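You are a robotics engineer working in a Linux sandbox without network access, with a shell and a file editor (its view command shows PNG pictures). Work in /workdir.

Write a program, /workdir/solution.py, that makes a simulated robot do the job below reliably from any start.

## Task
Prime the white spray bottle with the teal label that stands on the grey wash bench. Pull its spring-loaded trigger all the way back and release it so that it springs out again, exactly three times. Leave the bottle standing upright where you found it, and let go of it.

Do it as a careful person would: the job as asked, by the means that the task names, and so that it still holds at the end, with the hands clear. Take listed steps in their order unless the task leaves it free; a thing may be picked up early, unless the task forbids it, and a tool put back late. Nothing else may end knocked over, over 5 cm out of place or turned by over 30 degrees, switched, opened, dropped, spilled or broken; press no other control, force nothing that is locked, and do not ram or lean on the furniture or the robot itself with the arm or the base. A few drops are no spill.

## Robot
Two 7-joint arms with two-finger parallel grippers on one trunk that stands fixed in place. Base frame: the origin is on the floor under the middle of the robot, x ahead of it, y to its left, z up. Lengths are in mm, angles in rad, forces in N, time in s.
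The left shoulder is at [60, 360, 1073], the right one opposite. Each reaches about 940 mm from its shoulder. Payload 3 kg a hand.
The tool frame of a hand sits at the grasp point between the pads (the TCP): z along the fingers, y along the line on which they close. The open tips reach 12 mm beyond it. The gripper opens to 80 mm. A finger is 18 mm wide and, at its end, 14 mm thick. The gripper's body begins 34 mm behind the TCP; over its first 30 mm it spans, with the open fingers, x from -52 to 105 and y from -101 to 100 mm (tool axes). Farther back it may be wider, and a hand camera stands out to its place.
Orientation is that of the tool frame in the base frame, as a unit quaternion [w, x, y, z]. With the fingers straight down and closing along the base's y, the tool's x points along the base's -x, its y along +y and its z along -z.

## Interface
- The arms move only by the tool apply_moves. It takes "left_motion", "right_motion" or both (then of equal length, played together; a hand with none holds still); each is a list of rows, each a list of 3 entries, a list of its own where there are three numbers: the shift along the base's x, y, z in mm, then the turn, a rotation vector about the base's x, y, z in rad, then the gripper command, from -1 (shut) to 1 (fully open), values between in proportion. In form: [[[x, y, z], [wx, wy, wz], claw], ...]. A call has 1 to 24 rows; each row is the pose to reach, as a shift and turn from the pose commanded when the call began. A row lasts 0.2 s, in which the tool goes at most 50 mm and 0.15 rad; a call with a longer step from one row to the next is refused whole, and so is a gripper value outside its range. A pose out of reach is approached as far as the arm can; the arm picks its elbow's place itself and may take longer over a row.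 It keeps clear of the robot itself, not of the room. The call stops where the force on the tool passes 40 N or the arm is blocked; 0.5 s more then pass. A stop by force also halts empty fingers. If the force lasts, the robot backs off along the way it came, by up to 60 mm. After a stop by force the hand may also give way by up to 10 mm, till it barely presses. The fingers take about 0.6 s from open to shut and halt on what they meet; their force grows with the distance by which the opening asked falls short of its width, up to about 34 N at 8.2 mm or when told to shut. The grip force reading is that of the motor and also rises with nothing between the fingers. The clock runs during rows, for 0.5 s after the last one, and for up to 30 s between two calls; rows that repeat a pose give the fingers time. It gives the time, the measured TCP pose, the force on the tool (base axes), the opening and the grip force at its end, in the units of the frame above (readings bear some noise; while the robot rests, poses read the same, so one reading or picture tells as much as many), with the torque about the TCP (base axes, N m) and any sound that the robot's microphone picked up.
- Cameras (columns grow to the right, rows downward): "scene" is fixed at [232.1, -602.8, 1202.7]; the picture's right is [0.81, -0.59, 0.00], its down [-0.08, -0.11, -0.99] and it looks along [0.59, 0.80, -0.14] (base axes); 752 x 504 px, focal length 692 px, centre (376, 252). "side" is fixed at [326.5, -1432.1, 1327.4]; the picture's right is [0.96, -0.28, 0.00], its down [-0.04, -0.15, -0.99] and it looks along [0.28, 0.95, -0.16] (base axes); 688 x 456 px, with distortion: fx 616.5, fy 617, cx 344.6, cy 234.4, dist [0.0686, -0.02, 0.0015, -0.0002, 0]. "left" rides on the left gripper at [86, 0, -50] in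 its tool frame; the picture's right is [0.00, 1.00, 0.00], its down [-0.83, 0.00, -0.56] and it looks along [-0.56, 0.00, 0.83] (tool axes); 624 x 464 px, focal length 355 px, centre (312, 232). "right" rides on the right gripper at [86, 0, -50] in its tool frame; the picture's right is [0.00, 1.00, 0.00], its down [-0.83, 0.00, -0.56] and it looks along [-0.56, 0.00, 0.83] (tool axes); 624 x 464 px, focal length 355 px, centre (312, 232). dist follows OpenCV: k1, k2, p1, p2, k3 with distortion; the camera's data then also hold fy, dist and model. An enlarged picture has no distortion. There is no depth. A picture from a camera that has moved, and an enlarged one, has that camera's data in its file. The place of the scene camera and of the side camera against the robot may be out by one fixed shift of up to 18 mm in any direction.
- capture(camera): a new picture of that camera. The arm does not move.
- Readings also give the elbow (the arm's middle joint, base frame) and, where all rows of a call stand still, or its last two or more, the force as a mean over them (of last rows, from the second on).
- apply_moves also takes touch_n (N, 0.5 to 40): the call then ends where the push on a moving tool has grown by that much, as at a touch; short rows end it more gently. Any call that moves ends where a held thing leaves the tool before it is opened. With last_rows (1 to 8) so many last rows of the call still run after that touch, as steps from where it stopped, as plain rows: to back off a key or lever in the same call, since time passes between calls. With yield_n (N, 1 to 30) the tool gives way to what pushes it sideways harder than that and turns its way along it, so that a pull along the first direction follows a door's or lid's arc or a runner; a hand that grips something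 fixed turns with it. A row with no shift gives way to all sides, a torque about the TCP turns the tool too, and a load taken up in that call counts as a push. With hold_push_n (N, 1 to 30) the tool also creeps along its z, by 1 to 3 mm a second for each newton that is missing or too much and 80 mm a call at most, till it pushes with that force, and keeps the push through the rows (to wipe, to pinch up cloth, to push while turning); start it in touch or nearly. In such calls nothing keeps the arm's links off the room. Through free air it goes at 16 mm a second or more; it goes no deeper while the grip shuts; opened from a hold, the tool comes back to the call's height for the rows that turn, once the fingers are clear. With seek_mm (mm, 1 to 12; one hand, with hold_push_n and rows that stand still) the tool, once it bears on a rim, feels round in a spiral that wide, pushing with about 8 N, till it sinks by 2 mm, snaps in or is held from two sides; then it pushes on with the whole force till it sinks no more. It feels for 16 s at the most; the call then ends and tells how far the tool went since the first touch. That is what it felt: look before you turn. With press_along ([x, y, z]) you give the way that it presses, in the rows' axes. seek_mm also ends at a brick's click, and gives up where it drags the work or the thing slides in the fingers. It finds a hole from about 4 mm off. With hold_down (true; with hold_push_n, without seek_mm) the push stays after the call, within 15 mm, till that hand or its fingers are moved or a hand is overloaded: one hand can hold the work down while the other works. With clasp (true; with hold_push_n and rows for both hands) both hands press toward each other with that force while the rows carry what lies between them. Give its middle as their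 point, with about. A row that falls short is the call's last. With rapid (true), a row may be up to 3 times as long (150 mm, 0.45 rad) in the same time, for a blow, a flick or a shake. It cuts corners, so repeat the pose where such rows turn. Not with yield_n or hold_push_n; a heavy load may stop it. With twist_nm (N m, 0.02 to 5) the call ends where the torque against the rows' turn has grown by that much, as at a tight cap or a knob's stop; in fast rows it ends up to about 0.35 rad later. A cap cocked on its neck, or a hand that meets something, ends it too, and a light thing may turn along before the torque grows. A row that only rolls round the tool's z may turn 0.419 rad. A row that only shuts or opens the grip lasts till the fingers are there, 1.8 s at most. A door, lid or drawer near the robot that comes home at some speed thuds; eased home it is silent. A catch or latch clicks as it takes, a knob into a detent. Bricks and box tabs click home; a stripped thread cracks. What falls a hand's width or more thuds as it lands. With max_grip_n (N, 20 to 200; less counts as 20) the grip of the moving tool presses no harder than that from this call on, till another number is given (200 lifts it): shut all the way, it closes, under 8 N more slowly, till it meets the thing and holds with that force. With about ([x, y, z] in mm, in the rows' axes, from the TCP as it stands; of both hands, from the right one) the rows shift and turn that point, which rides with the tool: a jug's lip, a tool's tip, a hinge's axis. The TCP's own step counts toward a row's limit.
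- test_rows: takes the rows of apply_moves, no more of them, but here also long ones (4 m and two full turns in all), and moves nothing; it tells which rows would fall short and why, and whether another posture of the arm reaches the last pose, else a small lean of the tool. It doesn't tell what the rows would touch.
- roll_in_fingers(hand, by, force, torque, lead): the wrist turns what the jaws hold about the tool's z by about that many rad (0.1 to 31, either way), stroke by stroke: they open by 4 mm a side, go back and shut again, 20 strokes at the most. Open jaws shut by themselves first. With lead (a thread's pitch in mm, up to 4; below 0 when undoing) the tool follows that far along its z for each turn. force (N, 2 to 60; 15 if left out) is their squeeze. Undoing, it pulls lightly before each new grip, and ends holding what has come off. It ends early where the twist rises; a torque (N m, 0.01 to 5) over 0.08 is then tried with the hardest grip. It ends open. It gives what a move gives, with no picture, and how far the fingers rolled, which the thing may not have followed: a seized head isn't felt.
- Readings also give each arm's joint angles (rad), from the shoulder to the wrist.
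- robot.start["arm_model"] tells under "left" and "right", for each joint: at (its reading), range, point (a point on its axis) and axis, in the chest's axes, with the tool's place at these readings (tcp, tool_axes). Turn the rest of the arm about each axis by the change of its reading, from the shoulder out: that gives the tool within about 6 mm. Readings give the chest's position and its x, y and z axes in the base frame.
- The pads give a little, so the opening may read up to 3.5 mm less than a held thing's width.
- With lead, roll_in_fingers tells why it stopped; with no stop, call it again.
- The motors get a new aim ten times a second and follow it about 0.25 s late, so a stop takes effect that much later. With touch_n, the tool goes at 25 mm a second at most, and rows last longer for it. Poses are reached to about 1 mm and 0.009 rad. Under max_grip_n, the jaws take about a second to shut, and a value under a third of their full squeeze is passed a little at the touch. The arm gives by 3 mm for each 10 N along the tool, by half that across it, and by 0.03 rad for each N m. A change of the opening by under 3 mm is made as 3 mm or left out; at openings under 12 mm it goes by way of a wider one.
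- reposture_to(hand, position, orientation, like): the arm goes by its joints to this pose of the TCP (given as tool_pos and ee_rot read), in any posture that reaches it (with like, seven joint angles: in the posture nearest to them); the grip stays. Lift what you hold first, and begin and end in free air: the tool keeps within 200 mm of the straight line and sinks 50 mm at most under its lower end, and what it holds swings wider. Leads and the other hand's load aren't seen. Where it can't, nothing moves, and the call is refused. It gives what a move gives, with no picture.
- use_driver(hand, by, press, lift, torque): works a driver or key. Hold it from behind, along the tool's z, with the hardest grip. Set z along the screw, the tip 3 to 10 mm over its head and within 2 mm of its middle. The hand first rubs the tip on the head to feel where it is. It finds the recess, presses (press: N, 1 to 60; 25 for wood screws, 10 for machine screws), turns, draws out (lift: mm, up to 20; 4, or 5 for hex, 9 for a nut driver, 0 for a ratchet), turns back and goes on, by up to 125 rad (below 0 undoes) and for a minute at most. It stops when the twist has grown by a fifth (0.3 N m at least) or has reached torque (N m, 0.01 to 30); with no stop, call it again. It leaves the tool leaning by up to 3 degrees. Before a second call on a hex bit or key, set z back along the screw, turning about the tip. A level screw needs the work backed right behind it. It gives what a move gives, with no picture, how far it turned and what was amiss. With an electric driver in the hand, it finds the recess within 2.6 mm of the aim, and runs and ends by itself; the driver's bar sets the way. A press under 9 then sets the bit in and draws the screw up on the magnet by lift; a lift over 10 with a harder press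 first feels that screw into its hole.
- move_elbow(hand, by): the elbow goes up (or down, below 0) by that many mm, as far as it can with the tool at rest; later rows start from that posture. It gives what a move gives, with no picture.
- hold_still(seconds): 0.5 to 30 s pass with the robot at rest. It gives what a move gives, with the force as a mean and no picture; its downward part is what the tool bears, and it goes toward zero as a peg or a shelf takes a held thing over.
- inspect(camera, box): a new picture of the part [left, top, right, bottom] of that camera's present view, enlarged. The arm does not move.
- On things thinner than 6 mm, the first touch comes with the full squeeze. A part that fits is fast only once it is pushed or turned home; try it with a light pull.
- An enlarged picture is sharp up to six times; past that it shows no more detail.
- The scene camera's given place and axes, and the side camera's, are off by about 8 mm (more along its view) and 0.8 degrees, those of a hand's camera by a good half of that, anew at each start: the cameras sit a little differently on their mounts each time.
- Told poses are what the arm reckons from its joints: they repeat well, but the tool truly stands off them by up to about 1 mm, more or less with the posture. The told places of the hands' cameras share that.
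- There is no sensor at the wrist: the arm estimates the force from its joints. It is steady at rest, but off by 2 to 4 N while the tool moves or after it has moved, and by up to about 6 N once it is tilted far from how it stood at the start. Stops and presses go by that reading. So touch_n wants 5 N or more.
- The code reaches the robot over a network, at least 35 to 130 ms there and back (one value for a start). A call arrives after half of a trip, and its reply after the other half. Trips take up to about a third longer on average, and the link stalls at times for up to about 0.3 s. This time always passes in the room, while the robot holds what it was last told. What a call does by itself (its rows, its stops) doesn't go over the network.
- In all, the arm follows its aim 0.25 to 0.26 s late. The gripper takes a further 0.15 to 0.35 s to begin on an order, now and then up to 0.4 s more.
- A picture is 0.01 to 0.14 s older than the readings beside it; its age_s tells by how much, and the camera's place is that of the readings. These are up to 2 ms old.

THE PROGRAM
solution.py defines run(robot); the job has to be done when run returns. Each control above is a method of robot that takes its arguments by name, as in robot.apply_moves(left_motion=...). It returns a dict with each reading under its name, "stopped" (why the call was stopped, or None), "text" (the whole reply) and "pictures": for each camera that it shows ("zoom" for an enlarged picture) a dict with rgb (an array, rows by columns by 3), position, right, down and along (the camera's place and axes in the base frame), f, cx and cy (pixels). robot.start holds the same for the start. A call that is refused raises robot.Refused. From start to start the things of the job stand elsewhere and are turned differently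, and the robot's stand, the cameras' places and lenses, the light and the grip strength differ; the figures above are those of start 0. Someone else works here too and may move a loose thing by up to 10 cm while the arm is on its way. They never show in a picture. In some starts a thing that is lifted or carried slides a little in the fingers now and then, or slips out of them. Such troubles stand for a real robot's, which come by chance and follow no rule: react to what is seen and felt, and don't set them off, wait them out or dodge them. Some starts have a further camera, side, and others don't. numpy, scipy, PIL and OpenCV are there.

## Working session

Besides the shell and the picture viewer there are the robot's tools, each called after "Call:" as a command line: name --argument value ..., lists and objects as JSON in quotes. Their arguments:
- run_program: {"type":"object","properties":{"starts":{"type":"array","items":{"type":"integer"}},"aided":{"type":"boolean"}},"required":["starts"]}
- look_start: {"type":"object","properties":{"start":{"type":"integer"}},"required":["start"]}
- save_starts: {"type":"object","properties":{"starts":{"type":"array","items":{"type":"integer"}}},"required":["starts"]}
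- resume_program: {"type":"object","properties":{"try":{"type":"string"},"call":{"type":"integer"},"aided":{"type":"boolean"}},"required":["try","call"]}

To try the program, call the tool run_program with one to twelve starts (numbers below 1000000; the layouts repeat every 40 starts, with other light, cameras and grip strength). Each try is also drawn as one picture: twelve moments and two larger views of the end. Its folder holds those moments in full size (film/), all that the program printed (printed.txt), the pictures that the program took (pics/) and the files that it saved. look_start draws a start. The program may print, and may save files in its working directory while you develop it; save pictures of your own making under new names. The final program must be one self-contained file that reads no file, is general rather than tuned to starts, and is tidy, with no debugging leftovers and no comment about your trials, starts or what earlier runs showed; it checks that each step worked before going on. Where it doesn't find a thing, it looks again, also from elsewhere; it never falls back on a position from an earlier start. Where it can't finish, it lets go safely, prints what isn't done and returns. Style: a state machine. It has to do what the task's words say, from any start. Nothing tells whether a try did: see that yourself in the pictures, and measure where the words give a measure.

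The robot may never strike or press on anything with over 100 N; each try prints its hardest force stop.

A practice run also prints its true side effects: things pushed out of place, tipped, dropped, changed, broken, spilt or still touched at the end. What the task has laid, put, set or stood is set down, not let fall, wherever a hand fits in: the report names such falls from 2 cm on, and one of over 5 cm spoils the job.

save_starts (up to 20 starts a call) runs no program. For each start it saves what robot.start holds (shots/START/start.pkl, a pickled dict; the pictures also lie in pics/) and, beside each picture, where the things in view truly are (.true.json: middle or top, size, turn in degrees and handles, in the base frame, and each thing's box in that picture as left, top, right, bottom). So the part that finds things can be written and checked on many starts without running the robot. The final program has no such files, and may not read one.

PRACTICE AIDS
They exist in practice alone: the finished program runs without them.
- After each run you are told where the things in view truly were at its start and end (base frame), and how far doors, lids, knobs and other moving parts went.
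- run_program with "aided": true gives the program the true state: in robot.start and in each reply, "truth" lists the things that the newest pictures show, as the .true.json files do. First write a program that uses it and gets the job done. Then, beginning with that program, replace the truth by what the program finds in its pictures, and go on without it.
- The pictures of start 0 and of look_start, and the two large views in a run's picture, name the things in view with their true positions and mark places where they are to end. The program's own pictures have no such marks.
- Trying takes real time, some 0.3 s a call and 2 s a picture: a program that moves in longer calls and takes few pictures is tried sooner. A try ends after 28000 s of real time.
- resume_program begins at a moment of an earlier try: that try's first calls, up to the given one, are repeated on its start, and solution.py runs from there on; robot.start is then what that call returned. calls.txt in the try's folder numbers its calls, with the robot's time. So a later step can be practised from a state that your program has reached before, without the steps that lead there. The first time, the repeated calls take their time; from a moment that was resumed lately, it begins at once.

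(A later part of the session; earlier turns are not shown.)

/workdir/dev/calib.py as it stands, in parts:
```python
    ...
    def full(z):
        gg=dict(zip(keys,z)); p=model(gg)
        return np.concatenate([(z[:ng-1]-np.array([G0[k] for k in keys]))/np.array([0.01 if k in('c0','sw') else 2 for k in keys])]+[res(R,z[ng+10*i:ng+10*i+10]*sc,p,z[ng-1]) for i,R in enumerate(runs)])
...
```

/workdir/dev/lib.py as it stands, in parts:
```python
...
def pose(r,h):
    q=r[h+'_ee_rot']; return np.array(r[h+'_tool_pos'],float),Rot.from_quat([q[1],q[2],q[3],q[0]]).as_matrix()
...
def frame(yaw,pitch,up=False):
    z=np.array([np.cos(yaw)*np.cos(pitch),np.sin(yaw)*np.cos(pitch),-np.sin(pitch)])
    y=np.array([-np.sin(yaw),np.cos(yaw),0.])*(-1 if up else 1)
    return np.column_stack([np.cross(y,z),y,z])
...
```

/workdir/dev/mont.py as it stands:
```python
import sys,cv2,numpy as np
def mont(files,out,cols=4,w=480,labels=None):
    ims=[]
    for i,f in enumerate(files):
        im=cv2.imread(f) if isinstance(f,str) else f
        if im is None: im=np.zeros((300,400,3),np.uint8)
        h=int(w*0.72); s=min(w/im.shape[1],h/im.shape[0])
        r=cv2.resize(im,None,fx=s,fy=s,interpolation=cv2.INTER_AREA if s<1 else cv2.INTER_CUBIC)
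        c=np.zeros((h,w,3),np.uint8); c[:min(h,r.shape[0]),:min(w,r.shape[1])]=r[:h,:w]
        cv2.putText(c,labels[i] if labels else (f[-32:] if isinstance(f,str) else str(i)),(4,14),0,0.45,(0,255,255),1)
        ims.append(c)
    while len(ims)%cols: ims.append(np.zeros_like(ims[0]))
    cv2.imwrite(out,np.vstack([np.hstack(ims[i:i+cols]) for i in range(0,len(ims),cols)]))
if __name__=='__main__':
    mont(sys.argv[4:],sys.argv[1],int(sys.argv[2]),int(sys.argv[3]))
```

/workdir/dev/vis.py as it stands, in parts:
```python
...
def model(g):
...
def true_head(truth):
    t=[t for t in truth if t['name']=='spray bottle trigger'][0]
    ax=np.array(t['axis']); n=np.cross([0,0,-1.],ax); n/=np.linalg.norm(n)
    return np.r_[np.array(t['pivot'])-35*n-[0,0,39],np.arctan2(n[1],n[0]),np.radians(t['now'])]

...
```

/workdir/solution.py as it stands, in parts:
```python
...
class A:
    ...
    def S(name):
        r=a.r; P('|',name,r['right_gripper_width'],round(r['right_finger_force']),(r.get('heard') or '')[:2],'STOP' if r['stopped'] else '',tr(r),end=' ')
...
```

```bash
cd /workdir; cp solution.py dev/aided_exp.py; python3 - <<'EOF'
import pickle,numpy as np
L=[];R=[]
for i in range(40):
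    s=pickle.load(open(f'shots/{i}/start.pkl','rb')); L.append(s['left_tool_pos']); R.append(s['right_tool_pos'])
print(np.min(L,0),np.max(L,0),np.min(R,0),np.max(R,0)); print(s.keys()); print(s['pictures']['scene'].keys()); print(s['chest position'],s['chest axes'])
print({k:(v if k!='joints' else v[:2]) for k,v in s['arm_model']['right'].items()} if isinstance(s['arm_model']['right'],dict) else s['arm_model'])
print(s['arm_model']['left'])
print(s['arm_model']['right'])
EOF
python3 dev/mont.py dev/m.png 2 900 start0/pics/000_scene.png start0/pics/000_side.png runs/010_start18/film.png; cat runs/010_start18/out.txt
```

```text
[ 478.2  133.2 1085.3] [ 669.5  361.8 1193.8] [ 470.7 -332.6 1086.1] [ 650.5 -168.7 1182.5]
dict_keys(['stopped', 'text', 'time', 'left_tool_pos', 'left_ee_rot', 'left_contact_force', 'left_wrist_torque', 'left_gripper_width', 'left_finger_force', 'left_joint angles', 'left_elbow', 'right_tool_pos', 'right_ee_rot', 'right_contact_force', 'right_wrist_torque', 'right_gripper_width', 'right_finger_force', 'right_joint angles', 'right_elbow', 'chest position', 'chest axes', 'pictures', 'arm_model'])
dict_keys(['position', 'right', 'down', 'along', 'f', 'cx', 'cy', 'age_s', 'rgb'])
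[-0.0, -0.0, 1072.9] [[1.0, 0.0002, 0.0], [-0.0002, 1.0, 0.0], [0.0, 0.0, 1.0]]
{'at': [0.04136, -0.29863, 0.08238, 2.3171, 0.02443, 1.1226, 0.10751], 'range': [[-2.86234, 2.86234], [-1.72788, 1.72788], [-2.86234, 2.86234], [0.10472, 3.03687], [-2.86234, 2.86234], [-0.57596, 3.12414], [-3.64774, 2.07694]], 'point': [[60.0, -360.0, 0.0], [60.0, -360.0, 0.0], [-32.9, -363.8, 302.0], [45.4, -353.8, 326.2], [424.7, -310.3, 234.0], [424.7, -310.3, 234.0], [512.1, -300.9, 127.0]], 'axis': [[0.0, 0.0, 1.0], [-0.0414, 0.9991, 0.0], [-0.2939, -0.0122, 0.9558], [-0.1198, 0.9925, -0.0242], [0.8958, 0.0975, -0.4336], [-0.1093, 0.994, -0.0022], [-0.0001, -0.0022, -1.0]], 'slides': [False, False, False, False, False, False, False], 'tcp': [512.1, -301.1, 27.0], 'tool_axes': [[-1.0, -0.0021, 0.0001], [-0.0021, 1.0, -0.0022], [-0.0001, -0.0022, -1.0]]}
{'at': [0.14242, -0.00105, 0.06283, 1.9237, 0.00017, 1.21859, 0.20665], 'range': [[-2.86234, 2.86234], [-1.72788, 1.72788], [-2.86234, 2.86234], [0.10472, 3.03687], [-2.86234, 2.86234], [-0.57596, 3.12414], [-3.64774, 2.07694]], 'point': [[60.0, 360.0, 0.0], [60.0, 360.0, 0.0], [59.7, 360.0, 316.0], [140.4, 343.2, 316.1], [521.2, 263.9, 261.2], [521.2, 263.9, 261.2], [607.3, 246.0, 154.2]], 'axis': [[0.0, 0.0, -1.0], [0.142, 0.9899, 0.0], [0.0011, -0.0002, -1.0], [0.2039, 0.979, 0.0001], [-0.919, 0.1914, 0.3447], [0.2039, 0.979, -0.0001], [-0.0002, 0.0002, 1.0]], 'slides': [False, False, False, False, False, False, False], 'tcp': [607.4, 245.9, 54.2], 'tool_axes': [[-1.0, -0.0013, -0.0002], [-0.0013, 1.0, -0.0002], [0.0002, -0.0002, -1.0]]}
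{'at': [0.04136, -0.29863, 0.08238, 2.3171, 0.02443, 1.1226, 0.10751], 'range': [[-2.86234, 2.86234], [-1.72788, 1.72788], [-2.86234, 2.86234], [0.10472, 3.03687], [-2.86234, 2.86234], [-0.57596, 3.12414], [-3.64774, 2.07694]], 'point': [[60.0, -360.0, 0.0], [60.0, -360.0, 0.0], [-32.9, -363.8, 302.0], [45.4, -353.8, 326.2], [424.7, -310.3, 234.0], [424.7, -310.3, 234.0], [512.1, -300.9, 127.0]], 'axis': [[0.0, 0.0, 1.0], [-0.0414, 0.9991, 0.0], [-0.2939, -0.0122, 0.9558], [-0.1198, 0.9925, -0.0242], [0.8958, 0.0975, -0.4336], [-0.1093, 0.994, -0.0022], [-0.0001, -0.0022, -1.0]], 'slides': [False, False, False, False, False, False, False], 'tcp': [512.1, -301.1, 27.0], 'tool_axes': [[-1.0, -0.0021, 0.0001], [-0.0021, 1.0, -0.0022], [-0.0001, -0.0022, -1.0]]}
survey 2.2 [600.0, -250.0, 1230.1] [0.429, -0.358, -0.248, 2.267, 0.349, 0.611, -0.672] [35.9, -392.9, 1397.2] None
view 4.7 [766.3, -103.3, 1154.5] [0.482, 0.293, -0.15, 1.744, 1.574, 0.421, -1.73] [216.1, -292.0, 1351.9] None
{'stopped': None, 'text': 'right hand would fall short: row 2 (row 2: the arm is stretched; short by 75.0 mm and 0.0 rad; no clear posture reaches the last pose from here)', 'right hand would fall short': 'row 2 (row 2: the arm is stretched; short by 75.0 mm and 0.0 rad; no clear posture reaches the last pose from here)', 'pictures': {}}
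{'stopped': None, 'text': 'every row is in reach', 'every row is in reach': '', 'pictures': {}}
VAR 1070 22 70 0
in 9.6 [893.7, 25.7, 1069.7] [0.503, 1.023, -0.126, 0.846, 1.936, 0.389, -1.911] [338.8, -219.0, 1168.1] None
| shut 54.8 11 cl  a16 p-3,0,1 c-1,0,0 t1 y-45 <19 19 20 20 20 20 20 20> None 52.5 19.4 None | mid 79.5 0   a0 p0,0,0 c0,0,0 t0 y-45 
| shut 52.2 19 cl  a20 p0,0,1 c2,-1,1 t1 y-45 <20 20 20 20 20 20 20 20> None 52.2 19.4 None | mid 79.9 0   a0 p5,-1,0 c5,-1,0 t0 y-45 
| shut 53.3 12 cl  a19 p5,-1,0 c5,-1,0 t0 y-45 <19 20 20 20 20 20 20 20> None 52.9 19.2 None | mid 79.9 0   a0 p5,-1,0 c5,-1,0 t0 y-45 
END a0 p5,-1,0 c5,-1,0 t0 y-45
VAR 1070 30 70 0
in 42.9 [889.9, 27.8, 1070.0] [0.513, 1.004, -0.141, 0.88, 1.962, 0.41, -1.934] [336.0, -218.0, 1174.2] None
| shut 52.9 22 cl  a20 p-1,-1,0 c0,0,0 t0 y-45 <20 20 20 20 20 20 20 20> None 52.9 27.3 None | mid 79.9 0   a0 p1,-1,0 c1,-1,0 t0 y-45 
| shut 52.9 20 cl  a20 p-1,-1,0 c0,0,0 t0 y-44 <20 20 20 20 20 20 20 20> None 52.5 26.6 None | mid 79.5 0   a0 p1,-1,0 c1,-1,0 t0 y-45 
| shut 52.9 27 cl  a20 p1,-1,0 c1,-1,0 t0 y-44 <20 20 20 20 20 20 20 20> None 52.9 26.8 None | mid 79.9 0   a0 p1,-1,0 c1,-1,0 t0 y-44 
END a0 p1,-1,0 c1,-1,0 t0 y-44
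VAR 1070 200 70 1
in 74.9 [890.1, 27.6, 1069.8] [0.504, 1.005, -0.12, 0.873, 1.944, 0.393, -1.925] [336.9, -219.0, 1173.0] None
| shut 52.5 40 cl  a20 p0,0,1 c1,0,0 t1 y-44 <20 20 20 20 20 20 20 20> None 52.5 38.7 None | mid 79.9 0   a0 p4,-1,0 c4,-1,0 t0 y-45 
| shut 52.5 40 cl  a20 p3,-1,0 c4,-1,0 t0 y-45 <20 20 20 20 20 20 20 20> None 52.5 39.1 None | mid 79.5 0   a0 p4,-1,0 c4,-1,0 t0 y-45 
| shut 52.5 39 cl  a20 p3,-1,1 c4,-1,0 t1 y-45 <20 20 20 20 20 20 20 20> None 52.5 38.6 None | mid 79.5 0   a0 p6,-1,0 c6,-1,0 t0 y-45 
END a0 p6,-1,0 c6,-1,0 t0 y-45
```

View /workdir/dev/m.png

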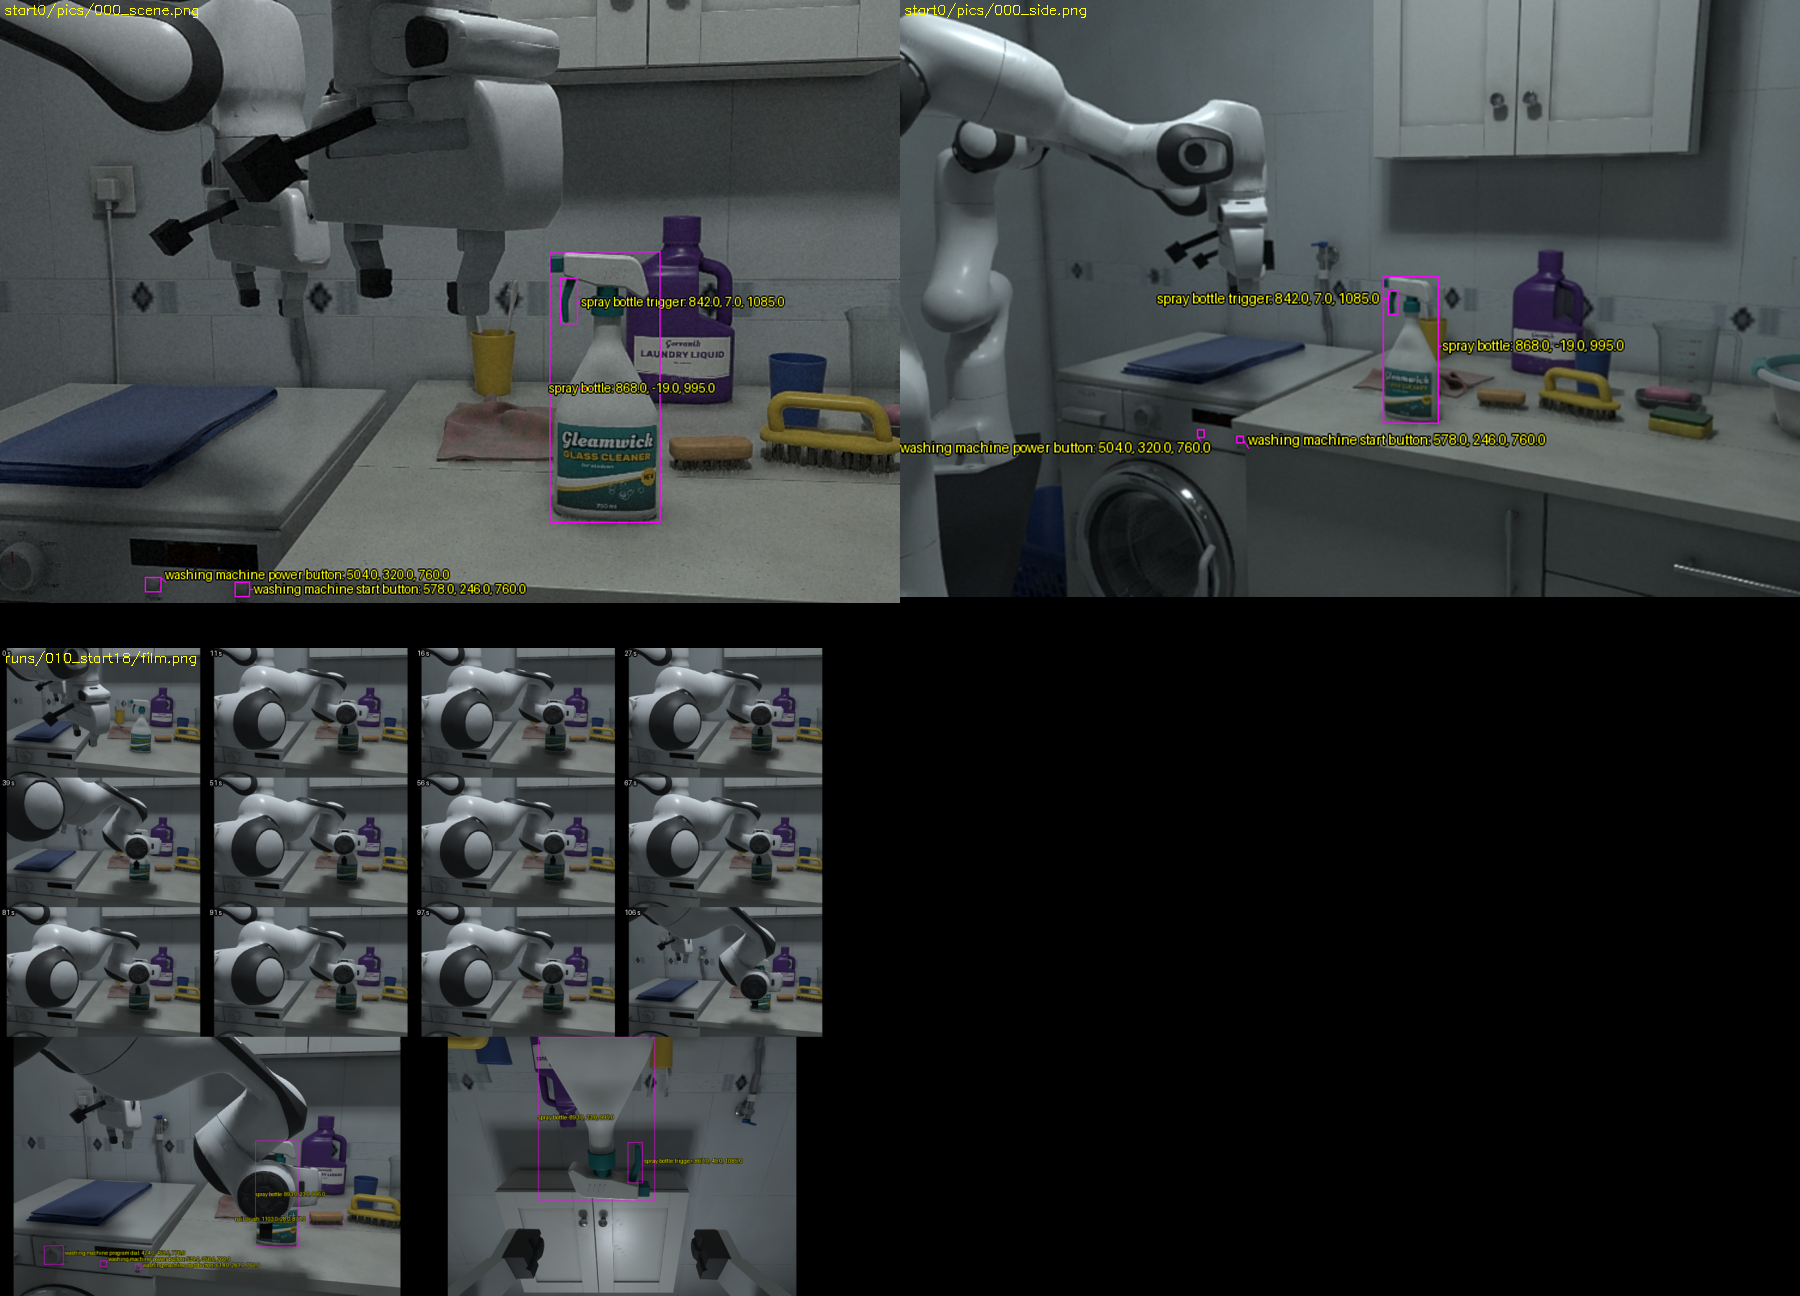

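```bash
cd /workdir; cat > dev/prog.py <<'EOF'
"""Primes the spray bottle: three full pulls of its trigger, with the bottle left standing.

One hand comes in level from the side and takes the collar and the trigger between its jaws,
so that shutting them pulls the trigger without pushing the bottle over. The bottle is found
by fitting a model of its teal spray head to the pictures of that hand's camera.

Lengths are in mm and angles in rad. A "head" is the array (x, y, z, yaw, pull): the middle of
the collar's lower rim in the base frame, the bearing of the nozzle, and the trigger's angle.
"""
from collections import Counter
from enum import Enum, auto

import cv2
import numpy as np
from scipy import ndimage
from scipy.optimize import least_squares
from scipy.spatial import ConvexHull
from scipy.spatial.transform import Rotation

PULLS_WANTED = 3
UP = np.array([0.0, 0.0, 1.0])


# ---------------------------------------------------------------- geometry

def turn(vector):
    return Rotation.from_rotvec(vector).as_matrix()


def level(bearing):
    return np.array([np.cos(bearing), np.sin(bearing), 0.0])


def tool_axes(bearing, pitch):
    """Fingers along the bearing and pitched down, jaws level, camera underneath."""
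    along = np.cos(pitch) * level(bearing) - np.sin(pitch) * UP
    across = level(bearing + np.pi / 2)
    return np.column_stack([np.cross(across, along), across, along])


def angle_between(first, second):
    return abs((first - second + np.pi) % (2 * np.pi) - np.pi)


# ---------------------------------------------------------------- the spray head's shape
# Its own frame: x toward the nozzle, z up, the origin in the middle of the collar's lower rim.

def drum(radius, low, high):
    return np.array([radius * level(a) + z * UP
                     for a in np.linspace(0, 2 * np.pi, 24, endpoint=False) for z in (low, high)])


def prism(profile, half_width):
    return np.array([(x, y, z) for x, z in profile for y in (-half_width, half_width)], float)


PARTS = [  # corners of a convex part, whether it is teal, whether it swings with the trigger
    (drum(16.5, 0, 19), True, False),                                               # collar
    (drum(10.8, 19, 33), True, False),                                              # stem
    (prism([(31, 39), (39.7, 42), (47.6, 13.2), (39.3, 15.3)], 5.3), True, True),   # trigger
    (prism([(39.3, 15.3), (47.6, 13.2), (44.5, -5.9), (39.1, -7.8)], 5.3), True, True),
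    (prism([(44, 44.3), (58.2, 44.3), (58.2, 59.2), (44, 59.2)], 7.1), True, False),  # nozzle
    (drum(13.8, -25, 0), False, False),                                             # neck
    (prism([(-30, 31), (9.5, 31), (44, 39.5), (44, 61), (-25, 61)], 13), False, False),  # shroud
]
PIVOT = np.array([35.0, 0.0, 39.0])
FULL_PULL = np.radians(20)
COLLAR_AREA, COLLAR_MIDDLE = 860.0, 14.0        # of collar and stem, seen from the side
TEAL_SPOTS = np.array([(36.5, 0, 33), (41, 0, 22), (43, 0, 10), (42, 0, -2), (51, 0, 52)])
SPAN_OUT, SPAN_PULLED = 63.6, 52.4              # from the collar's back to the trigger's front
GRASP = np.array([15.3, 0.0, 1.0])              # the middle of that span, trigger out


def placed(points, swings, head):
    """Points of the head's own frame in the base frame."""
    swung = (points - PIVOT) @ turn([0, head[4], 0]).T + PIVOT
    points = np.where(np.reshape(swings, (-1, 1)), swung, points)
    return points @ turn(head[3] * UP).T + head[:3]


def grasp_point(head):
    return placed(GRASP, False, head)[0]


# ---------------------------------------------------------------- seeing

class Camera:
    """A picture's pinhole camera, corrected by a shift and a turn of its mount."""

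    def __init__(self, picture, mount):
        axes = np.column_stack([picture['right'], picture['down'], picture['along']])
        self.origin = np.asarray(picture['position']) + axes @ mount[:3]
        self.axes = axes @ turn(mount[3:])
        self.f, self.centre = picture['f'], np.array([picture['cx'], picture['cy']])

    def project(self, points):
        local = (points - self.origin) @ self.axes
        return self.centre + self.f * local[..., :2] / np.maximum(local[..., 2:], 1.0)

    def rays(self, pixels):
        return np.column_stack([(pixels - self.centre) / self.f, np.ones(len(pixels))]) @ self.axes.T

    def pixels_per_mm(self, point):
        return self.f / max((point - self.origin) @ self.axes[:, 2], 1.0)


class View(Camera):
    """A picture's teal regions, and each pixel's distance from them (below 0 inside)."""

    def __init__(self, picture, mount):
        super().__init__(picture, mount)
        smooth = cv2.GaussianBlur(picture['rgb'].astype(np.float32), (0, 0), 1.0) + 1.0
        cast = np.median((smooth / smooth[..., 1:2]).reshape(-1, 3), axis=0)
        red, green, blue = np.moveaxis(smooth / np.clip(cast, 0.8, 1.25), 2, 0)
        self.teal = ndimage.binary_opening(
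            (red < 0.83 * (green + blue) / 2) & (blue > 0.75 * green) & (blue < 1.25 * green))
        gap = ndimage.distance_transform_edt(~self.teal) - ndimage.distance_transform_edt(self.teal)
        self.gap = ndimage.gaussian_filter(gap - 0.5 * np.sign(gap), 0.8)

    def shows(self, pixels):
        return np.all((pixels > 3) & (pixels < np.array(self.teal.shape[::-1]) - 3), axis=-1)

    def gap_at(self, pixels):
        return ndimage.map_coordinates(self.gap, [pixels[..., 1] - 0.5, pixels[..., 0] - 0.5],
                                       order=1, mode='nearest')


def expected_teal(view, head, pixels):
    """Which of the pixels would show a teal part, by casting their rays at the model."""
    rays = view.rays(pixels)
    nearest, teal = np.full(len(rays), np.inf), np.zeros(len(rays), bool)
    for corners, is_teal, swings in PARTS:
        faces = ConvexHull(placed(corners, swings, head) - view.origin).equations
        slope = rays @ faces[:, :3].T
        reach = -faces[:, 3] / np.where(slope == 0, 1e-9, slope)
        enter = np.where(slope < 0, reach, 0).max(axis=1)
        hit = (enter < np.where(slope >= 0, reach, np.inf).min(axis=1)) & (enter < nearest)
        nearest[hit], teal[hit] = enter[hit], is_teal
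    return teal


def outline(view, head):
    """The model's points that lie on a border of teal in this view, and which of them swing."""
    samples = []
    for corners, is_teal, swings in PARTS:
        pixels = view.project(placed(corners, swings, head))
        ring = ConvexHull(pixels, qhull_options='QJ').vertices
        for i, j in zip(ring, np.roll(ring, -1)):
            edge, drawn = corners[j] - corners[i], pixels[j] - pixels[i]
            outward = np.array([drawn[1], -drawn[0]]) / (np.linalg.norm(drawn) + 1e-9)
            count = int(np.ceil(np.linalg.norm(edge) / 2.5))
            samples += [(corners[i] + edge * (k + 0.5) / count, outward, is_teal, swings)
                        for k in range(count)]
    points, outward, is_teal, swings = map(np.array, zip(*samples))
    pixels = view.project(placed(points, swings, head))
    step = 0.6 * view.pixels_per_mm(head[:3]) * outward
    border = (view.shows(pixels) & (expected_teal(view, head, pixels - step) == is_teal)
              & (expected_teal(view, head, pixels + step) != is_teal))
    return points[border], swings[border]


def overlap(view, head):
    """How well the model's teal and the picture's agree around the head, from 0 to 1."""
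    corners = view.project(np.vstack([placed(c, s, head) for c, is_teal, s in PARTS if is_teal]))
    margin = 5 * view.pixels_per_mm(head[:3])
    ticks = np.linspace(corners.min(axis=0) - margin, corners.max(axis=0) + margin, 70)
    pixels = np.stack(np.meshgrid(*ticks.T), axis=-1).reshape(-1, 2)
    pixels = pixels[view.shows(pixels)]
    expected, seen = expected_teal(view, head, pixels), view.gap_at(pixels) < 0
    return (expected & seen).sum() / max((expected | seen).sum(), 200)


def fit_head(view, guess, spread):
    """Moves the model from a guess, good to about spread, till its outline lies on the teal's."""
    head, scale = guess, view.pixels_per_mm(guess[:3])
    for tolerance in (4.0, 2.0, 1.0, 0.6):
        points, swings = outline(view, head)
        if len(points) < 20:
            return guess, 0.0

        def misfit(change):
            gaps = view.gap_at(view.project(placed(points, swings, guess + change[:5] * spread)))
            errors = (gaps - change[5]) / max(tolerance * scale, 0.7)
            return np.concatenate([2 * np.sign(errors) * np.sqrt(np.log1p(errors ** 2)), change])

        start = np.append((head - guess) / spread, 0.0)
        head = guess + least_squares(misfit, start, max_nfev=25).x[:5] * spread
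    return head, overlap(view, head)


def best_fit(view, guesses, spread):
    """The best of the fits from these guesses, or None where none matches the picture."""
    fits = [fit_head(view, guess, np.array(spread)) for guess in guesses]
    head, score = max(fits, key=lambda fit: fit[1], default=(None, 0.0))
    return head if score > 0.65 else None


def find_head(view):
    """Looks for the head in the whole picture, trying each teal patch as its collar."""
    labels, count = ndimage.label(view.teal)
    ranked = []
    for label in range(1, count + 1):
        rows, columns = np.nonzero(labels == label)
        if len(rows) < 150:
            continue
        ray = view.rays(np.array([[columns.mean() + 0.5, rows.mean() + 0.5]]))[0]
        depth = view.f * np.sqrt(COLLAR_AREA / len(rows))
        for yaw in np.linspace(-np.pi, np.pi, 18, endpoint=False):
            heads = [np.append(view.origin + ray * depth * k - COLLAR_MIDDLE * UP, [yaw, 0.0])
                     for k in (0.9, 1.0, 1.1, 1.2)]
            gaps = [view.gap_at(view.project(placed(TEAL_SPOTS, False, head))) for head in heads]
            misses = np.abs(np.array(gaps) * depth / view.f + 3).mean(axis=1)
            ranked.append((misses.min(), heads[misses.argmin()]))
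    ranked.sort(key=lambda entry: entry[0])
    promising = sorted((head for _, head in ranked[:24]), key=lambda head: -overlap(view, head))
    return best_fit(view, promising[:4], [30, 30, 30, 0.4, 0.02])


def track_head(view, head):
    """Finds the head again from between the jaws, where little more than its underside shows."""
    guesses = [np.append(head[:3] + shift * level(head[3]), [head[3], pull])
               for shift in (-8, -4, 0, 4, 8) for pull in (0.0, FULL_PULL / 2, FULL_PULL)]
    guesses.sort(key=lambda guess: -overlap(view, guess))
    return best_fit(view, guesses[:2], [5, 5, 0.3, 0.02, 0.2])


def pad_edges(picture, expected, side):
    """The column of a dark finger pad's inner edge and the row of its tip, or None."""
    grey = cv2.GaussianBlur(picture['rgb'].astype(np.float32).mean(axis=2), (0, 0), 1.0)
    f = picture['f']
    steps = np.arange(int(-0.12 * f), int(0.23 * f))
    columns = np.clip(int(expected[0]) + side * steps, 0, grey.shape[1] - 1)
    rows = np.clip(int(expected[1]) + steps, 0, grey.shape[0] - 1)
    window = grey[np.ix_(rows, columns)]
    dark, light = np.percentile(window, [3, 70])
    mask = ndimage.binary_opening(window < 0.6 * dark + 0.4 * light, iterations=2)
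    labels, count = ndimage.label(mask)
    if count == 0 or light < 2 * dark:
        return None
    pad = labels == 1 + np.argmax(np.bincount(labels.ravel())[1:])
    inner = pad.any(axis=0).argmax()
    tip = pad[:, inner + int(0.05 * f):inner + int(0.11 * f)].argmax(axis=0)
    if inner == 0 or len(tip) == 0 or tip.min() == 0 or np.ptp(tip) > 3:
        return None
    return columns[inner] + (side < 0), rows[0] + np.median(tip)


def measure_mount(picture, position, axes):
    """How a hand's camera sits on its mount, from where it sees the open pads; or None."""
    spread = np.array([3, 3, 6, 0.007, 0.007, 0.01])

    def edges(mount):
        camera = Camera(picture, mount)
        return np.array([(camera.project(position + axes @ [-9, side * 40.3, 9.6])[0],
                          camera.project(position + axes @ [2.5, side * 47, 12.7])[1])
                         for side in (-1, 1)])

    seen = [pad_edges(picture, at, side) for at, side in zip(edges(np.zeros(6)), (-1, 1))]
    if None in seen:
        return None
    fit = least_squares(lambda x: np.append(2 * (edges(x * spread) - seen), x), np.zeros(6))
    return fit.x * spread if np.abs(fit.fun).max() < 4 else None


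# ---------------------------------------------------------------- moving

OPEN, SHUT = 80.0, 0.0
SIDE_OF = {'left': 1, 'right': -1}
SHOULDER = np.array([60.0, 360.0, 1073.0])      # this and the places below: of the left arm
PARKED = np.array([450.0, 350.0, 1200.0])
LOOKOUTS = [(np.array([600.0, 250.0, 1230.0]), (-0.6, 0.3)),    # a place, and bearings from it
            (np.array([540.0, 420.0, 1300.0]), (0.3, -0.7)),
            (np.array([560.0, 60.0, 1260.0]), (-0.5, 0.2))]
ELBOW_UP = [0.4, 0.3, -0.1, 1.8, 1.8, 0.5, -1.9]


class Setback(Exception):
    """A step did not work."""


class Arm:
    """One arm, with its gripper, its camera and its latest readings."""

    def __init__(self, robot, name):
        self.robot, self.name, self.side = robot, name, SIDE_OF[name]
        self.reply, self.mount, self.clicks = robot.start, None, 0

    def own(self, place):
        """A place of the left arm, mirrored where this is the right one."""
        return place * [1, self.side, 1]

    @property
    def position(self):
        return np.array(self.reply[self.name + '_tool_pos'], float)

    @property
    def axes(self):
        return Rotation.from_quat(np.roll(self.reply[self.name + '_ee_rot'], -1)).as_matrix()

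    @property
    def opening(self):
        return self.reply[self.name + '_gripper_width']

    def note(self, reply):
        self.reply = reply
        self.clicks += 'click' in str(reply.get('heard'))

    def rows(self, steps):
        """The argument for rows that are given as (shift, rotation vector, opening)."""
        return {self.name + '_motion': [[list(map(float, shift)), list(map(float, spin)),
                                         2 * opening / OPEN - 1] for shift, spin, opening in steps]}

    def play(self, steps, **options):
        self.note(self.robot.apply_moves(**self.rows(steps), **options))

    def wait(self, seconds):
        self.note(self.robot.hold_still(seconds=seconds))

    def set_jaws(self, opening):
        self.play([(np.zeros(3), np.zeros(3), opening)])

    def way_to(self, position, axes):
        return position - self.position, Rotation.from_matrix(axes @ self.axes.T).as_rotvec()

    def reaches(self, position, axes):
        reply = self.robot.test_rows(**self.rows([(*self.way_to(position, axes), OPEN)]))
        return 'fall short' not in reply['text']

    def move(self, position, axes, step=40.0):
        """Goes straight to the pose with open jaws, by at most step a row."""
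        shift, spin = self.way_to(position, axes)
        count = 1 + int(max(np.linalg.norm(shift) / step, np.linalg.norm(spin) / min(0.13, step / 200)))
        for done in range(0, count, 24):
            self.play([(shift * k / count, spin * k / count, OPEN)
                       for k in range(1, min(24, count - done) + 1)])
            if self.reply['stopped']:
                raise Setback('a move was stopped: %s' % self.reply['stopped'])
        self.confirm(position, axes)

    def swing_to(self, position, axes):
        """Goes to the pose by the joints, into the posture that reaches far ahead."""
        orientation = np.roll(Rotation.from_matrix(axes).as_quat(), 1)
        self.note(self.robot.reposture_to(hand=self.name, position=position.tolist(),
                                          orientation=orientation.tolist(), like=ELBOW_UP))
        self.confirm(position, axes)

    def confirm(self, position, axes):
        shift, spin = self.way_to(position, axes)
        if np.linalg.norm(shift) > 5 or np.linalg.norm(spin) > 0.05:
            raise Setback('the %s hand fell short by %.0f mm' % (self.name, np.linalg.norm(shift)))

    def park(self):
        self.move(self.own(PARKED), tool_axes(0.0, np.pi / 2))

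    def look(self, calibrate=False):
        picture = self.robot.capture(camera=self.name)['pictures'][self.name]
        if calibrate:
            mount = measure_mount(picture, self.position, self.axes)
            self.mount = self.mount if mount is None else mount
        return View(picture, np.zeros(6) if self.mount is None else self.mount)


# ---------------------------------------------------------------- the job

LOOKOUT_PITCH, VIEW_PITCH, WORK_PITCH = np.radians([50, 25, 10])
VIEW_DISTANCE, CLEAR_DISTANCE = 200.0, 150.0
STAND_OFFS = (120.0, 70.0, 45.0)
READY_OPENING = 70.0
GRIP_FORCE = 30


class State(Enum):
    SEARCH = auto()
    APPROACH = auto()
    LINE_UP = auto()
    ENTER = auto()
    CENTRE = auto()
    PULL = auto()
    RELEASE = auto()
    WITHDRAW = auto()
    CHECK = auto()
    RECOVER = auto()
    GIVE_UP = auto()
    END = auto()


MOST_VISITS = {State.APPROACH: 10, State.PULL: PULLS_WANTED + 3, State.RECOVER: 4}


class Priming:
    """The state machine. Each state is a method that returns the next state."""

    def __init__(self, robot):
        self.robot = robot
        self.arms = {name: Arm(robot, name) for name in SIDE_OF}
        self.arm = None             # the arm at work; the other one is parked
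        self.head = None            # where the head was last seen
        self.found_at = None        # where it stood before it was first touched
        self.quarter = None         # the turn from the nozzle's bearing to the hand's
        self.around_head = False    # whether the jaws are around the head
        self.pulls = 0
        self.trouble = None

    def run(self):
        state, visits = State.SEARCH, Counter()
        while state is not State.END:
            visits[state] += 1
            if visits[state] > MOST_VISITS.get(state, np.inf):
                state = State.GIVE_UP
            try:
                state = getattr(self, state.name.lower())()
            except (Setback, self.robot.Refused) as setback:
                self.trouble = '%s: %s' % (state.name, setback)
                print('Setback in', self.trouble)
                state = State.END if state is State.GIVE_UP else State.RECOVER

    # ---- helpers

    def use(self, name):
        if self.arm is not self.arms[name]:
            self.arms['left' if name == 'right' else 'right'].park()
            self.arm = self.arms[name]

    def work_pose(self, stand_off=0.0):
        """The pose with the jaws around the head, or that far level behind it."""
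        bearing = self.head[3] + self.quarter
        return grasp_point(self.head) - stand_off * level(bearing), tool_axes(bearing, WORK_PITCH)

    def see_again(self, calibrate=False):
        """Finds the head anew from in front of it, and tells how far it is from where it was."""
        for _ in range(2):
            head = find_head(self.arm.look(calibrate))
            if head is not None:
                moved = np.linalg.norm(head[:3] - self.head[:3]) + 50 * angle_between(head[3], self.head[3])
                self.head = head
                return moved
        raise Setback('the bottle is not in view')

    def see_between_jaws(self):
        for _ in range(3):
            head = track_head(self.arm.look(), self.head)
            if head is not None:
                return head
        return None

    def centre_jaws(self):
        """Brings the open jaws to equal gaps from collar and trigger; tells whether that worked."""
        for _ in range(5):
            head = self.see_between_jaws()
            if head is None:
                return False
            self.head = head
            if np.linalg.norm(grasp_point(head) - self.arm.position) < 2.0:
                return True
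            self.arm.move(grasp_point(head), self.arm.axes, step=4.0)
        return False

    def back_away(self, distance, step):
        ahead = self.arm.axes[:, 2] * [1, 1, 0]
        self.arm.move(self.arm.position - distance * ahead / np.linalg.norm(ahead), self.arm.axes, step)

    def slide_out(self):
        self.back_away(20.0, step=4.0)
        self.back_away(40.0, step=8.0)
        self.around_head = False
        self.back_away(CLEAR_DISTANCE - 60.0, step=25.0)

    def let_go(self):
        """Opens the jaws and takes the hand away from the bottle, wherever it is."""
        if self.around_head:
            self.arm.set_jaws(OPEN)
            self.arm.wait(1.0)
            self.centre_jaws()
            self.slide_out()
        elif self.head is not None:
            distance = np.linalg.norm(grasp_point(self.head) - self.arm.position)
            if distance < CLEAR_DISTANCE - 10:
                self.back_away(CLEAR_DISTANCE - distance, step=25.0)

    # ---- states

    def search(self):
        for name in ('right', 'left'):
            self.use(name)
            for place, bearings in LOOKOUTS:
                for bearing in bearings:
                    self.arm.move(self.arm.own(place), tool_axes(self.arm.side * bearing, LOOKOUT_PITCH))
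                    self.head = find_head(self.arm.look())
                    if self.head is not None:
                        return State.APPROACH
        self.trouble = 'no upright spray bottle was found'
        return State.GIVE_UP

    def approach(self):
        """Faces the head's flank, with the arm and from the side that point most straight at it."""
        def straightness(choice):
            way = self.head[:3] - self.arms[choice[0]].own(SHOULDER)
            return way @ level(self.head[3] + choice[1]) / np.linalg.norm(way)

        name, self.quarter = max(((name, quarter) for name in self.arms
                                  for quarter in (-np.pi / 2, np.pi / 2)), key=straightness)
        self.use(name)
        axes = tool_axes(self.head[3] + self.quarter, VIEW_PITCH)
        self.arm.swing_to(grasp_point(self.head) - VIEW_DISTANCE * axes[:, 2], axes)
        return State.LINE_UP if self.see_again(calibrate=True) < 50 else State.APPROACH

    def line_up(self):
        """Closes in by stages, looking at each, since the bottle may be moved meanwhile."""
        for stand_off in STAND_OFFS:
            farthest = stand_off == STAND_OFFS[0]
            self.arm.move(*self.work_pose(stand_off), step=30.0 if farthest else 15.0)
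            if self.see_again(calibrate=farthest) > (25 if farthest else 8):
                self.let_go()
                return State.APPROACH
        if self.arm.mount is None:
            raise Setback('the camera could not be set by the finger pads')
        return State.ENTER

    def enter(self):
        if not self.arm.reaches(*self.work_pose()):
            raise Setback('the bottle is out of reach')
        if self.pulls == 0:
            self.found_at = self.head
        self.arm.move(*self.work_pose(STAND_OFFS[-1] - 5), step=6.0)
        self.around_head = True
        self.arm.move(*self.work_pose(), step=6.0)
        return State.CENTRE

    def centre(self):
        if not self.centre_jaws():
            raise Setback('the head is not between the jaws')
        if self.head[4] > FULL_PULL / 4:
            raise Setback('the trigger has not sprung out')
        return State.PULL if self.pulls < PULLS_WANTED else State.WITHDRAW

    def pull(self):
        """Shuts the jaws in one go, the hand giving way so that the collar stays where it is."""
        self.arm.set_jaws(READY_OPENING)
        shift = -(SPAN_OUT - SPAN_PULLED) / 2 * level(self.head[3])
        clicks = self.arm.clicks
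        self.arm.play([(0.4 * shift, np.zeros(3), READY_OPENING), (shift, np.zeros(3), SHUT)],
                      max_grip_n=GRIP_FORCE)
        self.arm.wait(0.8)
        seen = self.see_between_jaws()
        looks_pulled = seen is not None and seen[4] > 0.85 * FULL_PULL
        if self.arm.clicks > clicks or (looks_pulled and abs(self.arm.opening - SPAN_PULLED) < 4):
            self.pulls += 1
            print('Pull %d: jaws at %.1f mm' % (self.pulls, self.arm.opening))
        else:
            self.trouble = 'the trigger did not go all the way back'
            print('Not counted:', self.trouble)
        return State.RELEASE

    def release(self):
        self.arm.set_jaws(OPEN)
        if self.arm.opening < OPEN - 3:
            raise Setback('the jaws did not open')
        self.arm.move(*self.work_pose(), step=6.0)
        self.arm.wait(0.5)
        return State.CENTRE

    def withdraw(self):
        self.slide_out()
        return State.CHECK

    def check(self):
        self.see_again()
        shift = self.head[:3] - self.found_at[:3]
        turned = angle_between(self.head[3], self.found_at[3])
        if abs(shift[2]) > 8 or np.linalg.norm(shift) > 30 or turned > 0.35:
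            print('Not done: the trigger was pulled %d times, but the bottle is %.0f mm and %.0f degrees '
                  'from where it stood.' % (self.pulls, np.linalg.norm(shift), np.degrees(turned)))
        else:
            print('Done: %d pulls; the bottle stands free, %.0f mm from where it stood.'
                  % (self.pulls, np.linalg.norm(shift)))
        return State.END

    def recover(self):
        self.let_go()
        return State.SEARCH if self.pulls < PULLS_WANTED else State.CHECK

    def give_up(self):
        print('Not done: %d of %d pulls were made (%s).' % (self.pulls, PULLS_WANTED, self.trouble))
        self.let_go()
        return State.END


def run(robot):
    Priming(robot).run()
EOF
cat > dev/t5.py <<'EOF'
import sys,pickle,glob,time; sys.path.insert(0,'dev')
import numpy as np, prog as S
from vis import true_head; from lib import pose
np.set_printoptions(suppress=True,precision=1,linewidth=160)
def err(h,t):
    if h is None: return None
    n=S.level(t[3]); m=S.level(t[3]-np.pi/2); d=h[:3]-t[:3]
    return np.array([d@n,d@m,d[2],np.degrees((h[3]-t[3]+np.pi)%(2*np.pi)-np.pi),np.degrees(h[4]),np.degrees(t[4])])
for d in sorted(glob.glob('runs/006*')):
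    log=pickle.load(open(d+'/log.pkl','rb')); mount=np.zeros(6); print(d)
    for n,r,m in log:
        if 'right' not in r['pictures']: continue
        p=r['pictures']['right']; t0=time.time()
        if n in('mid','close'): 
            mount=S.measure_mount(p,*pose(m,'right'))
        v=S.View(p,mount); t=true_head(r['truth'])
        h=S.track_head(v,last) if n in('in','pulled','released') else S.find_head(v)
        if n=='near': last=h
        print('  %-9s'%n,err(h,t),None if h is None else round(S.overlap(v,h),2),'%.1fs'%(time.time()-t0))
EOF
python3 dev/t5.py
```

```text
runs/006_start1
  survey    [ -3.3  19.9  -5.6 -14.4   0.1  -0. ] 0.86 0.8s
  mid       [-0.5  1.5  0.7 -2.4  0.4 -0. ] 0.92 0.6s
  close     [ 0.5 -0.1  0.7 -0.5 -0.2 -0. ] 0.93 0.6s
  near      [   0.7   -0.2    0.5 -112.5    0.    -0. ] 0.97 0.7s
  in        [   0.3    0.5    0.8 -111.8   10.    -0. ] 0.77 0.3s
  pulled    [   0.2    0.3   -0.3 -112.6   20.    20. ] 0.77 0.3s
  released  [  -0.2    0.4    0.7 -112.6    0.    -0. ] 0.78 0.3s
  end       [-0.1  0.5  0.8 -0.2  0.2 -0. ] 0.94 0.6s
runs/006_start10
  survey    [ 3.9  3.7 -4.7 -8.8 -1.2 -0. ] 0.83 0.6s
  mid       [ 0.8  2.2  0.2 -1.5 -0.2 -0. ] 0.91 0.6s
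  close     [  0.4  -2.3  -0.6 -94.8   0.   -0. ] 0.95 0.7s
  near      [  -0.3   -0.3   -0.4 -113.7   -0.1   -0. ] 0.97 0.6s
  in        [  -0.4    0.2   -0.  -112.8    0.    -0. ] 0.85 0.3s
  pulled    [   0.2   -0.2   -1.8 -114.3   10.    20. ] 0.88 0.3s
  released  [   1.4   -0.3   -2.6 -111.9   10.    -0. ] 0.83 0.3s
  end       None None 0.7s
runs/006_start11
  survey    [ -1.    6.6  -5.4 -25.3  -0.5  -0. ] 0.88 0.6s
  mid       [ 0.3  1.  -0.3 -1.8 -0.4 -0. ] 0.94 0.6s
  close     [ 0.   1.   0.8  0.3 -0.6 -0. ] 0.95 0.7s
  near      [ -0.3  -1.2  -0.4 -93.8  -0.   -0. ] 0.97 0.6s
  in        [ -0.4  -0.6  -0.1 -93.8  20.   -0. ] 0.89 0.3s
  pulled    [  0.6  -0.8  -1.  -93.3  20.   20. ] 0.86 0.3s
  released  [  0.4  -1.3   0.  -95.   20.   -0. ] 0.9 0.3s
  end       None None 0.6s
runs/006_start14
  survey    [-3.1  4.  -2.4 -5.1 -1.1 -0. ] 0.89 0.6s
  mid       [ 1.   3.8 -0.7 -1.3 -0.1 -0. ] 0.94 0.6s
  close     [ 0.4  0.1  0.2 -0.3  0.1 -0. ] 0.96 0.8s
  near      [ -0.1  -0.4   0.  -95.9   0.   -0. ] 0.98 0.6s
  in        [ -0.6  -0.    0.2 -95.8  10.   -0. ] 0.83 0.3s
  pulled    [ -0.3  -1.1  -1.  -95.7   0.   20. ] 0.83 0.3s
  released  [ -0.2  -0.1  -0.1 -94.7   0.   -0. ] 0.84 0.3s
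  end       [  1.1  -1.6  -0.7 -93.8   0.   -0. ] 0.96 0.6s
runs/006_start18
  survey    [-12.3  27.   -4.8 -18.8  -1.4  -0. ] 0.86 0.6s
  mid       [ 0.7  2.6 -0.3 -2.1 -0.1 -0. ] 0.92 0.7s
  close     [ -0.3   1.2   1.  -91.    0.   -0. ] 0.96 0.6s
  near      [ -0.2   0.4   0.1 -93.3   0.   -0. ] 0.96 0.6s
  in        [ -0.7   0.5   0.1 -92.   20.   -0. ] 0.84 0.3s
  pulled    [ -0.2  -0.5  -0.8 -92.5  10.   20. ] 0.91 0.3s
  released  [ -0.5  -0.2   0.2 -93.6  20.   -0. ] 0.86 0.3s
  end       None None 0.7s
runs/006_start2
  survey    [ -0.7   0.2  -3.4 -21.1  -0.2  -0. ] 0.84 0.6s
  mid       [-1.3  2.9 -0.3 -0.7 -0.2 -0. ] 0.93 0.8s
  close     [ -0.9  -1.   -0.2 -91.2   0.   -0. ] 0.96 0.5s
  near      [ -0.8   0.2  -0.1 -94.2   0.   -0. ] 0.97 0.7s
  in        [ -0.4  -0.    0.  -93.6  20.   -0. ] 0.93 0.3s
  pulled    [  0.2  -0.2   0.1 -93.6  10.   20. ] 0.92 0.2s
  released  [  0.   -0.4   0.1 -95.2  20.   -0. ] 0.92 0.2s
  end       [ -0.9 -18.    0.2   2.1   0.5  -0. ] 0.94 0.8s
runs/006_start20
  survey    [  1.3   9.5  -1.8 -14.6   0.6  -0. ] 0.88 0.7s
  mid       [  0.2   4.1   0.2 -93.8   0.   -0. ] 0.93 0.7s
  close     [  0.6  -3.3   0.7 -92.9   0.   -0. ] 0.94 0.6s
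  near      [  0.1  -0.7   1.3 -94.9   0.   -0. ] 0.97 0.6s
  in        [ -0.3  -0.6   1.3 -94.5  20.   -0. ] 0.91 0.3s
  pulled    [  0.6  -1.3  -0.4 -93.6  20.   20. ] 0.84 0.3s
  released  [  0.5  -1.   -0.3 -93.9  20.   -0. ] 0.77 0.3s
  end       None None 0.6s
runs/006_start28
  survey    [ 2.5 -3.8  1.5 -1.4  0.6 -0. ] 0.88 0.8s
  mid       [-0.3  0.1 -0.7  0.6 -0.5 -0. ] 0.91 0.7s
  close     [-0.4  0.6  0.9 -0.4 -0.3 -0. ] 0.94 0.7s
  near      [ -0.6  -0.    0.3 -93.1  -0.   -0. ] 0.97 0.7s
  in        None None 0.2s
  pulled    None None 0.2s
  released  None None 0.2s
  end       None None 0.7s
runs/006_start4
  survey    [  0.9   3.3  -2.3 -19.6  -1.1  -0. ] 0.86 0.7s
  mid       [-0.4  1.7 -0.7 -1.2 -0.2 -0. ] 0.93 0.7s
  close     [ -1.   -0.8  -0.4 -88.7   0.   -0. ] 0.95 0.8s
  near      [ -0.9  -0.6  -0.6 -93.4   0.   -0. ] 0.97 0.6s
  in        [ -0.7  -0.5  -0.5 -93.2  10.   -0. ] 0.88 0.3s
  pulled    [ -0.1  -0.3  -1.4 -92.9  10.   20. ] 0.89 0.3s
  released  [  1.2  -1.1  -2.  -92.4   0.   -0. ] 0.76 0.3s
  end       None None 0.7s
runs/006_start5
  survey    [-1.8 21.7  1.  -6.  -0.3 -0. ] 0.91 0.7s
  mid       [ 0.2  3.2  0.6 -0.5 -0.4 -0. ] 0.94 0.7s
  close     [  0.2  -1.8   0.4 -93.4  -0.   -0. ] 0.95 0.7s
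  near      [   0.     0.2    1.2 -113.    -0.    -0. ] 0.97 0.7s
  in        [  -0.1    0.4    1.2 -112.6   10.    -0. ] 0.89 0.3s
  pulled    [   0.3   -0.5    0.2 -112.3   20.    20. ] 0.89 0.3s
  released  [   0.7    0.4    0.6 -113.3   20.    -0. ] 0.88 0.3s
  end       None None 0.8s
```

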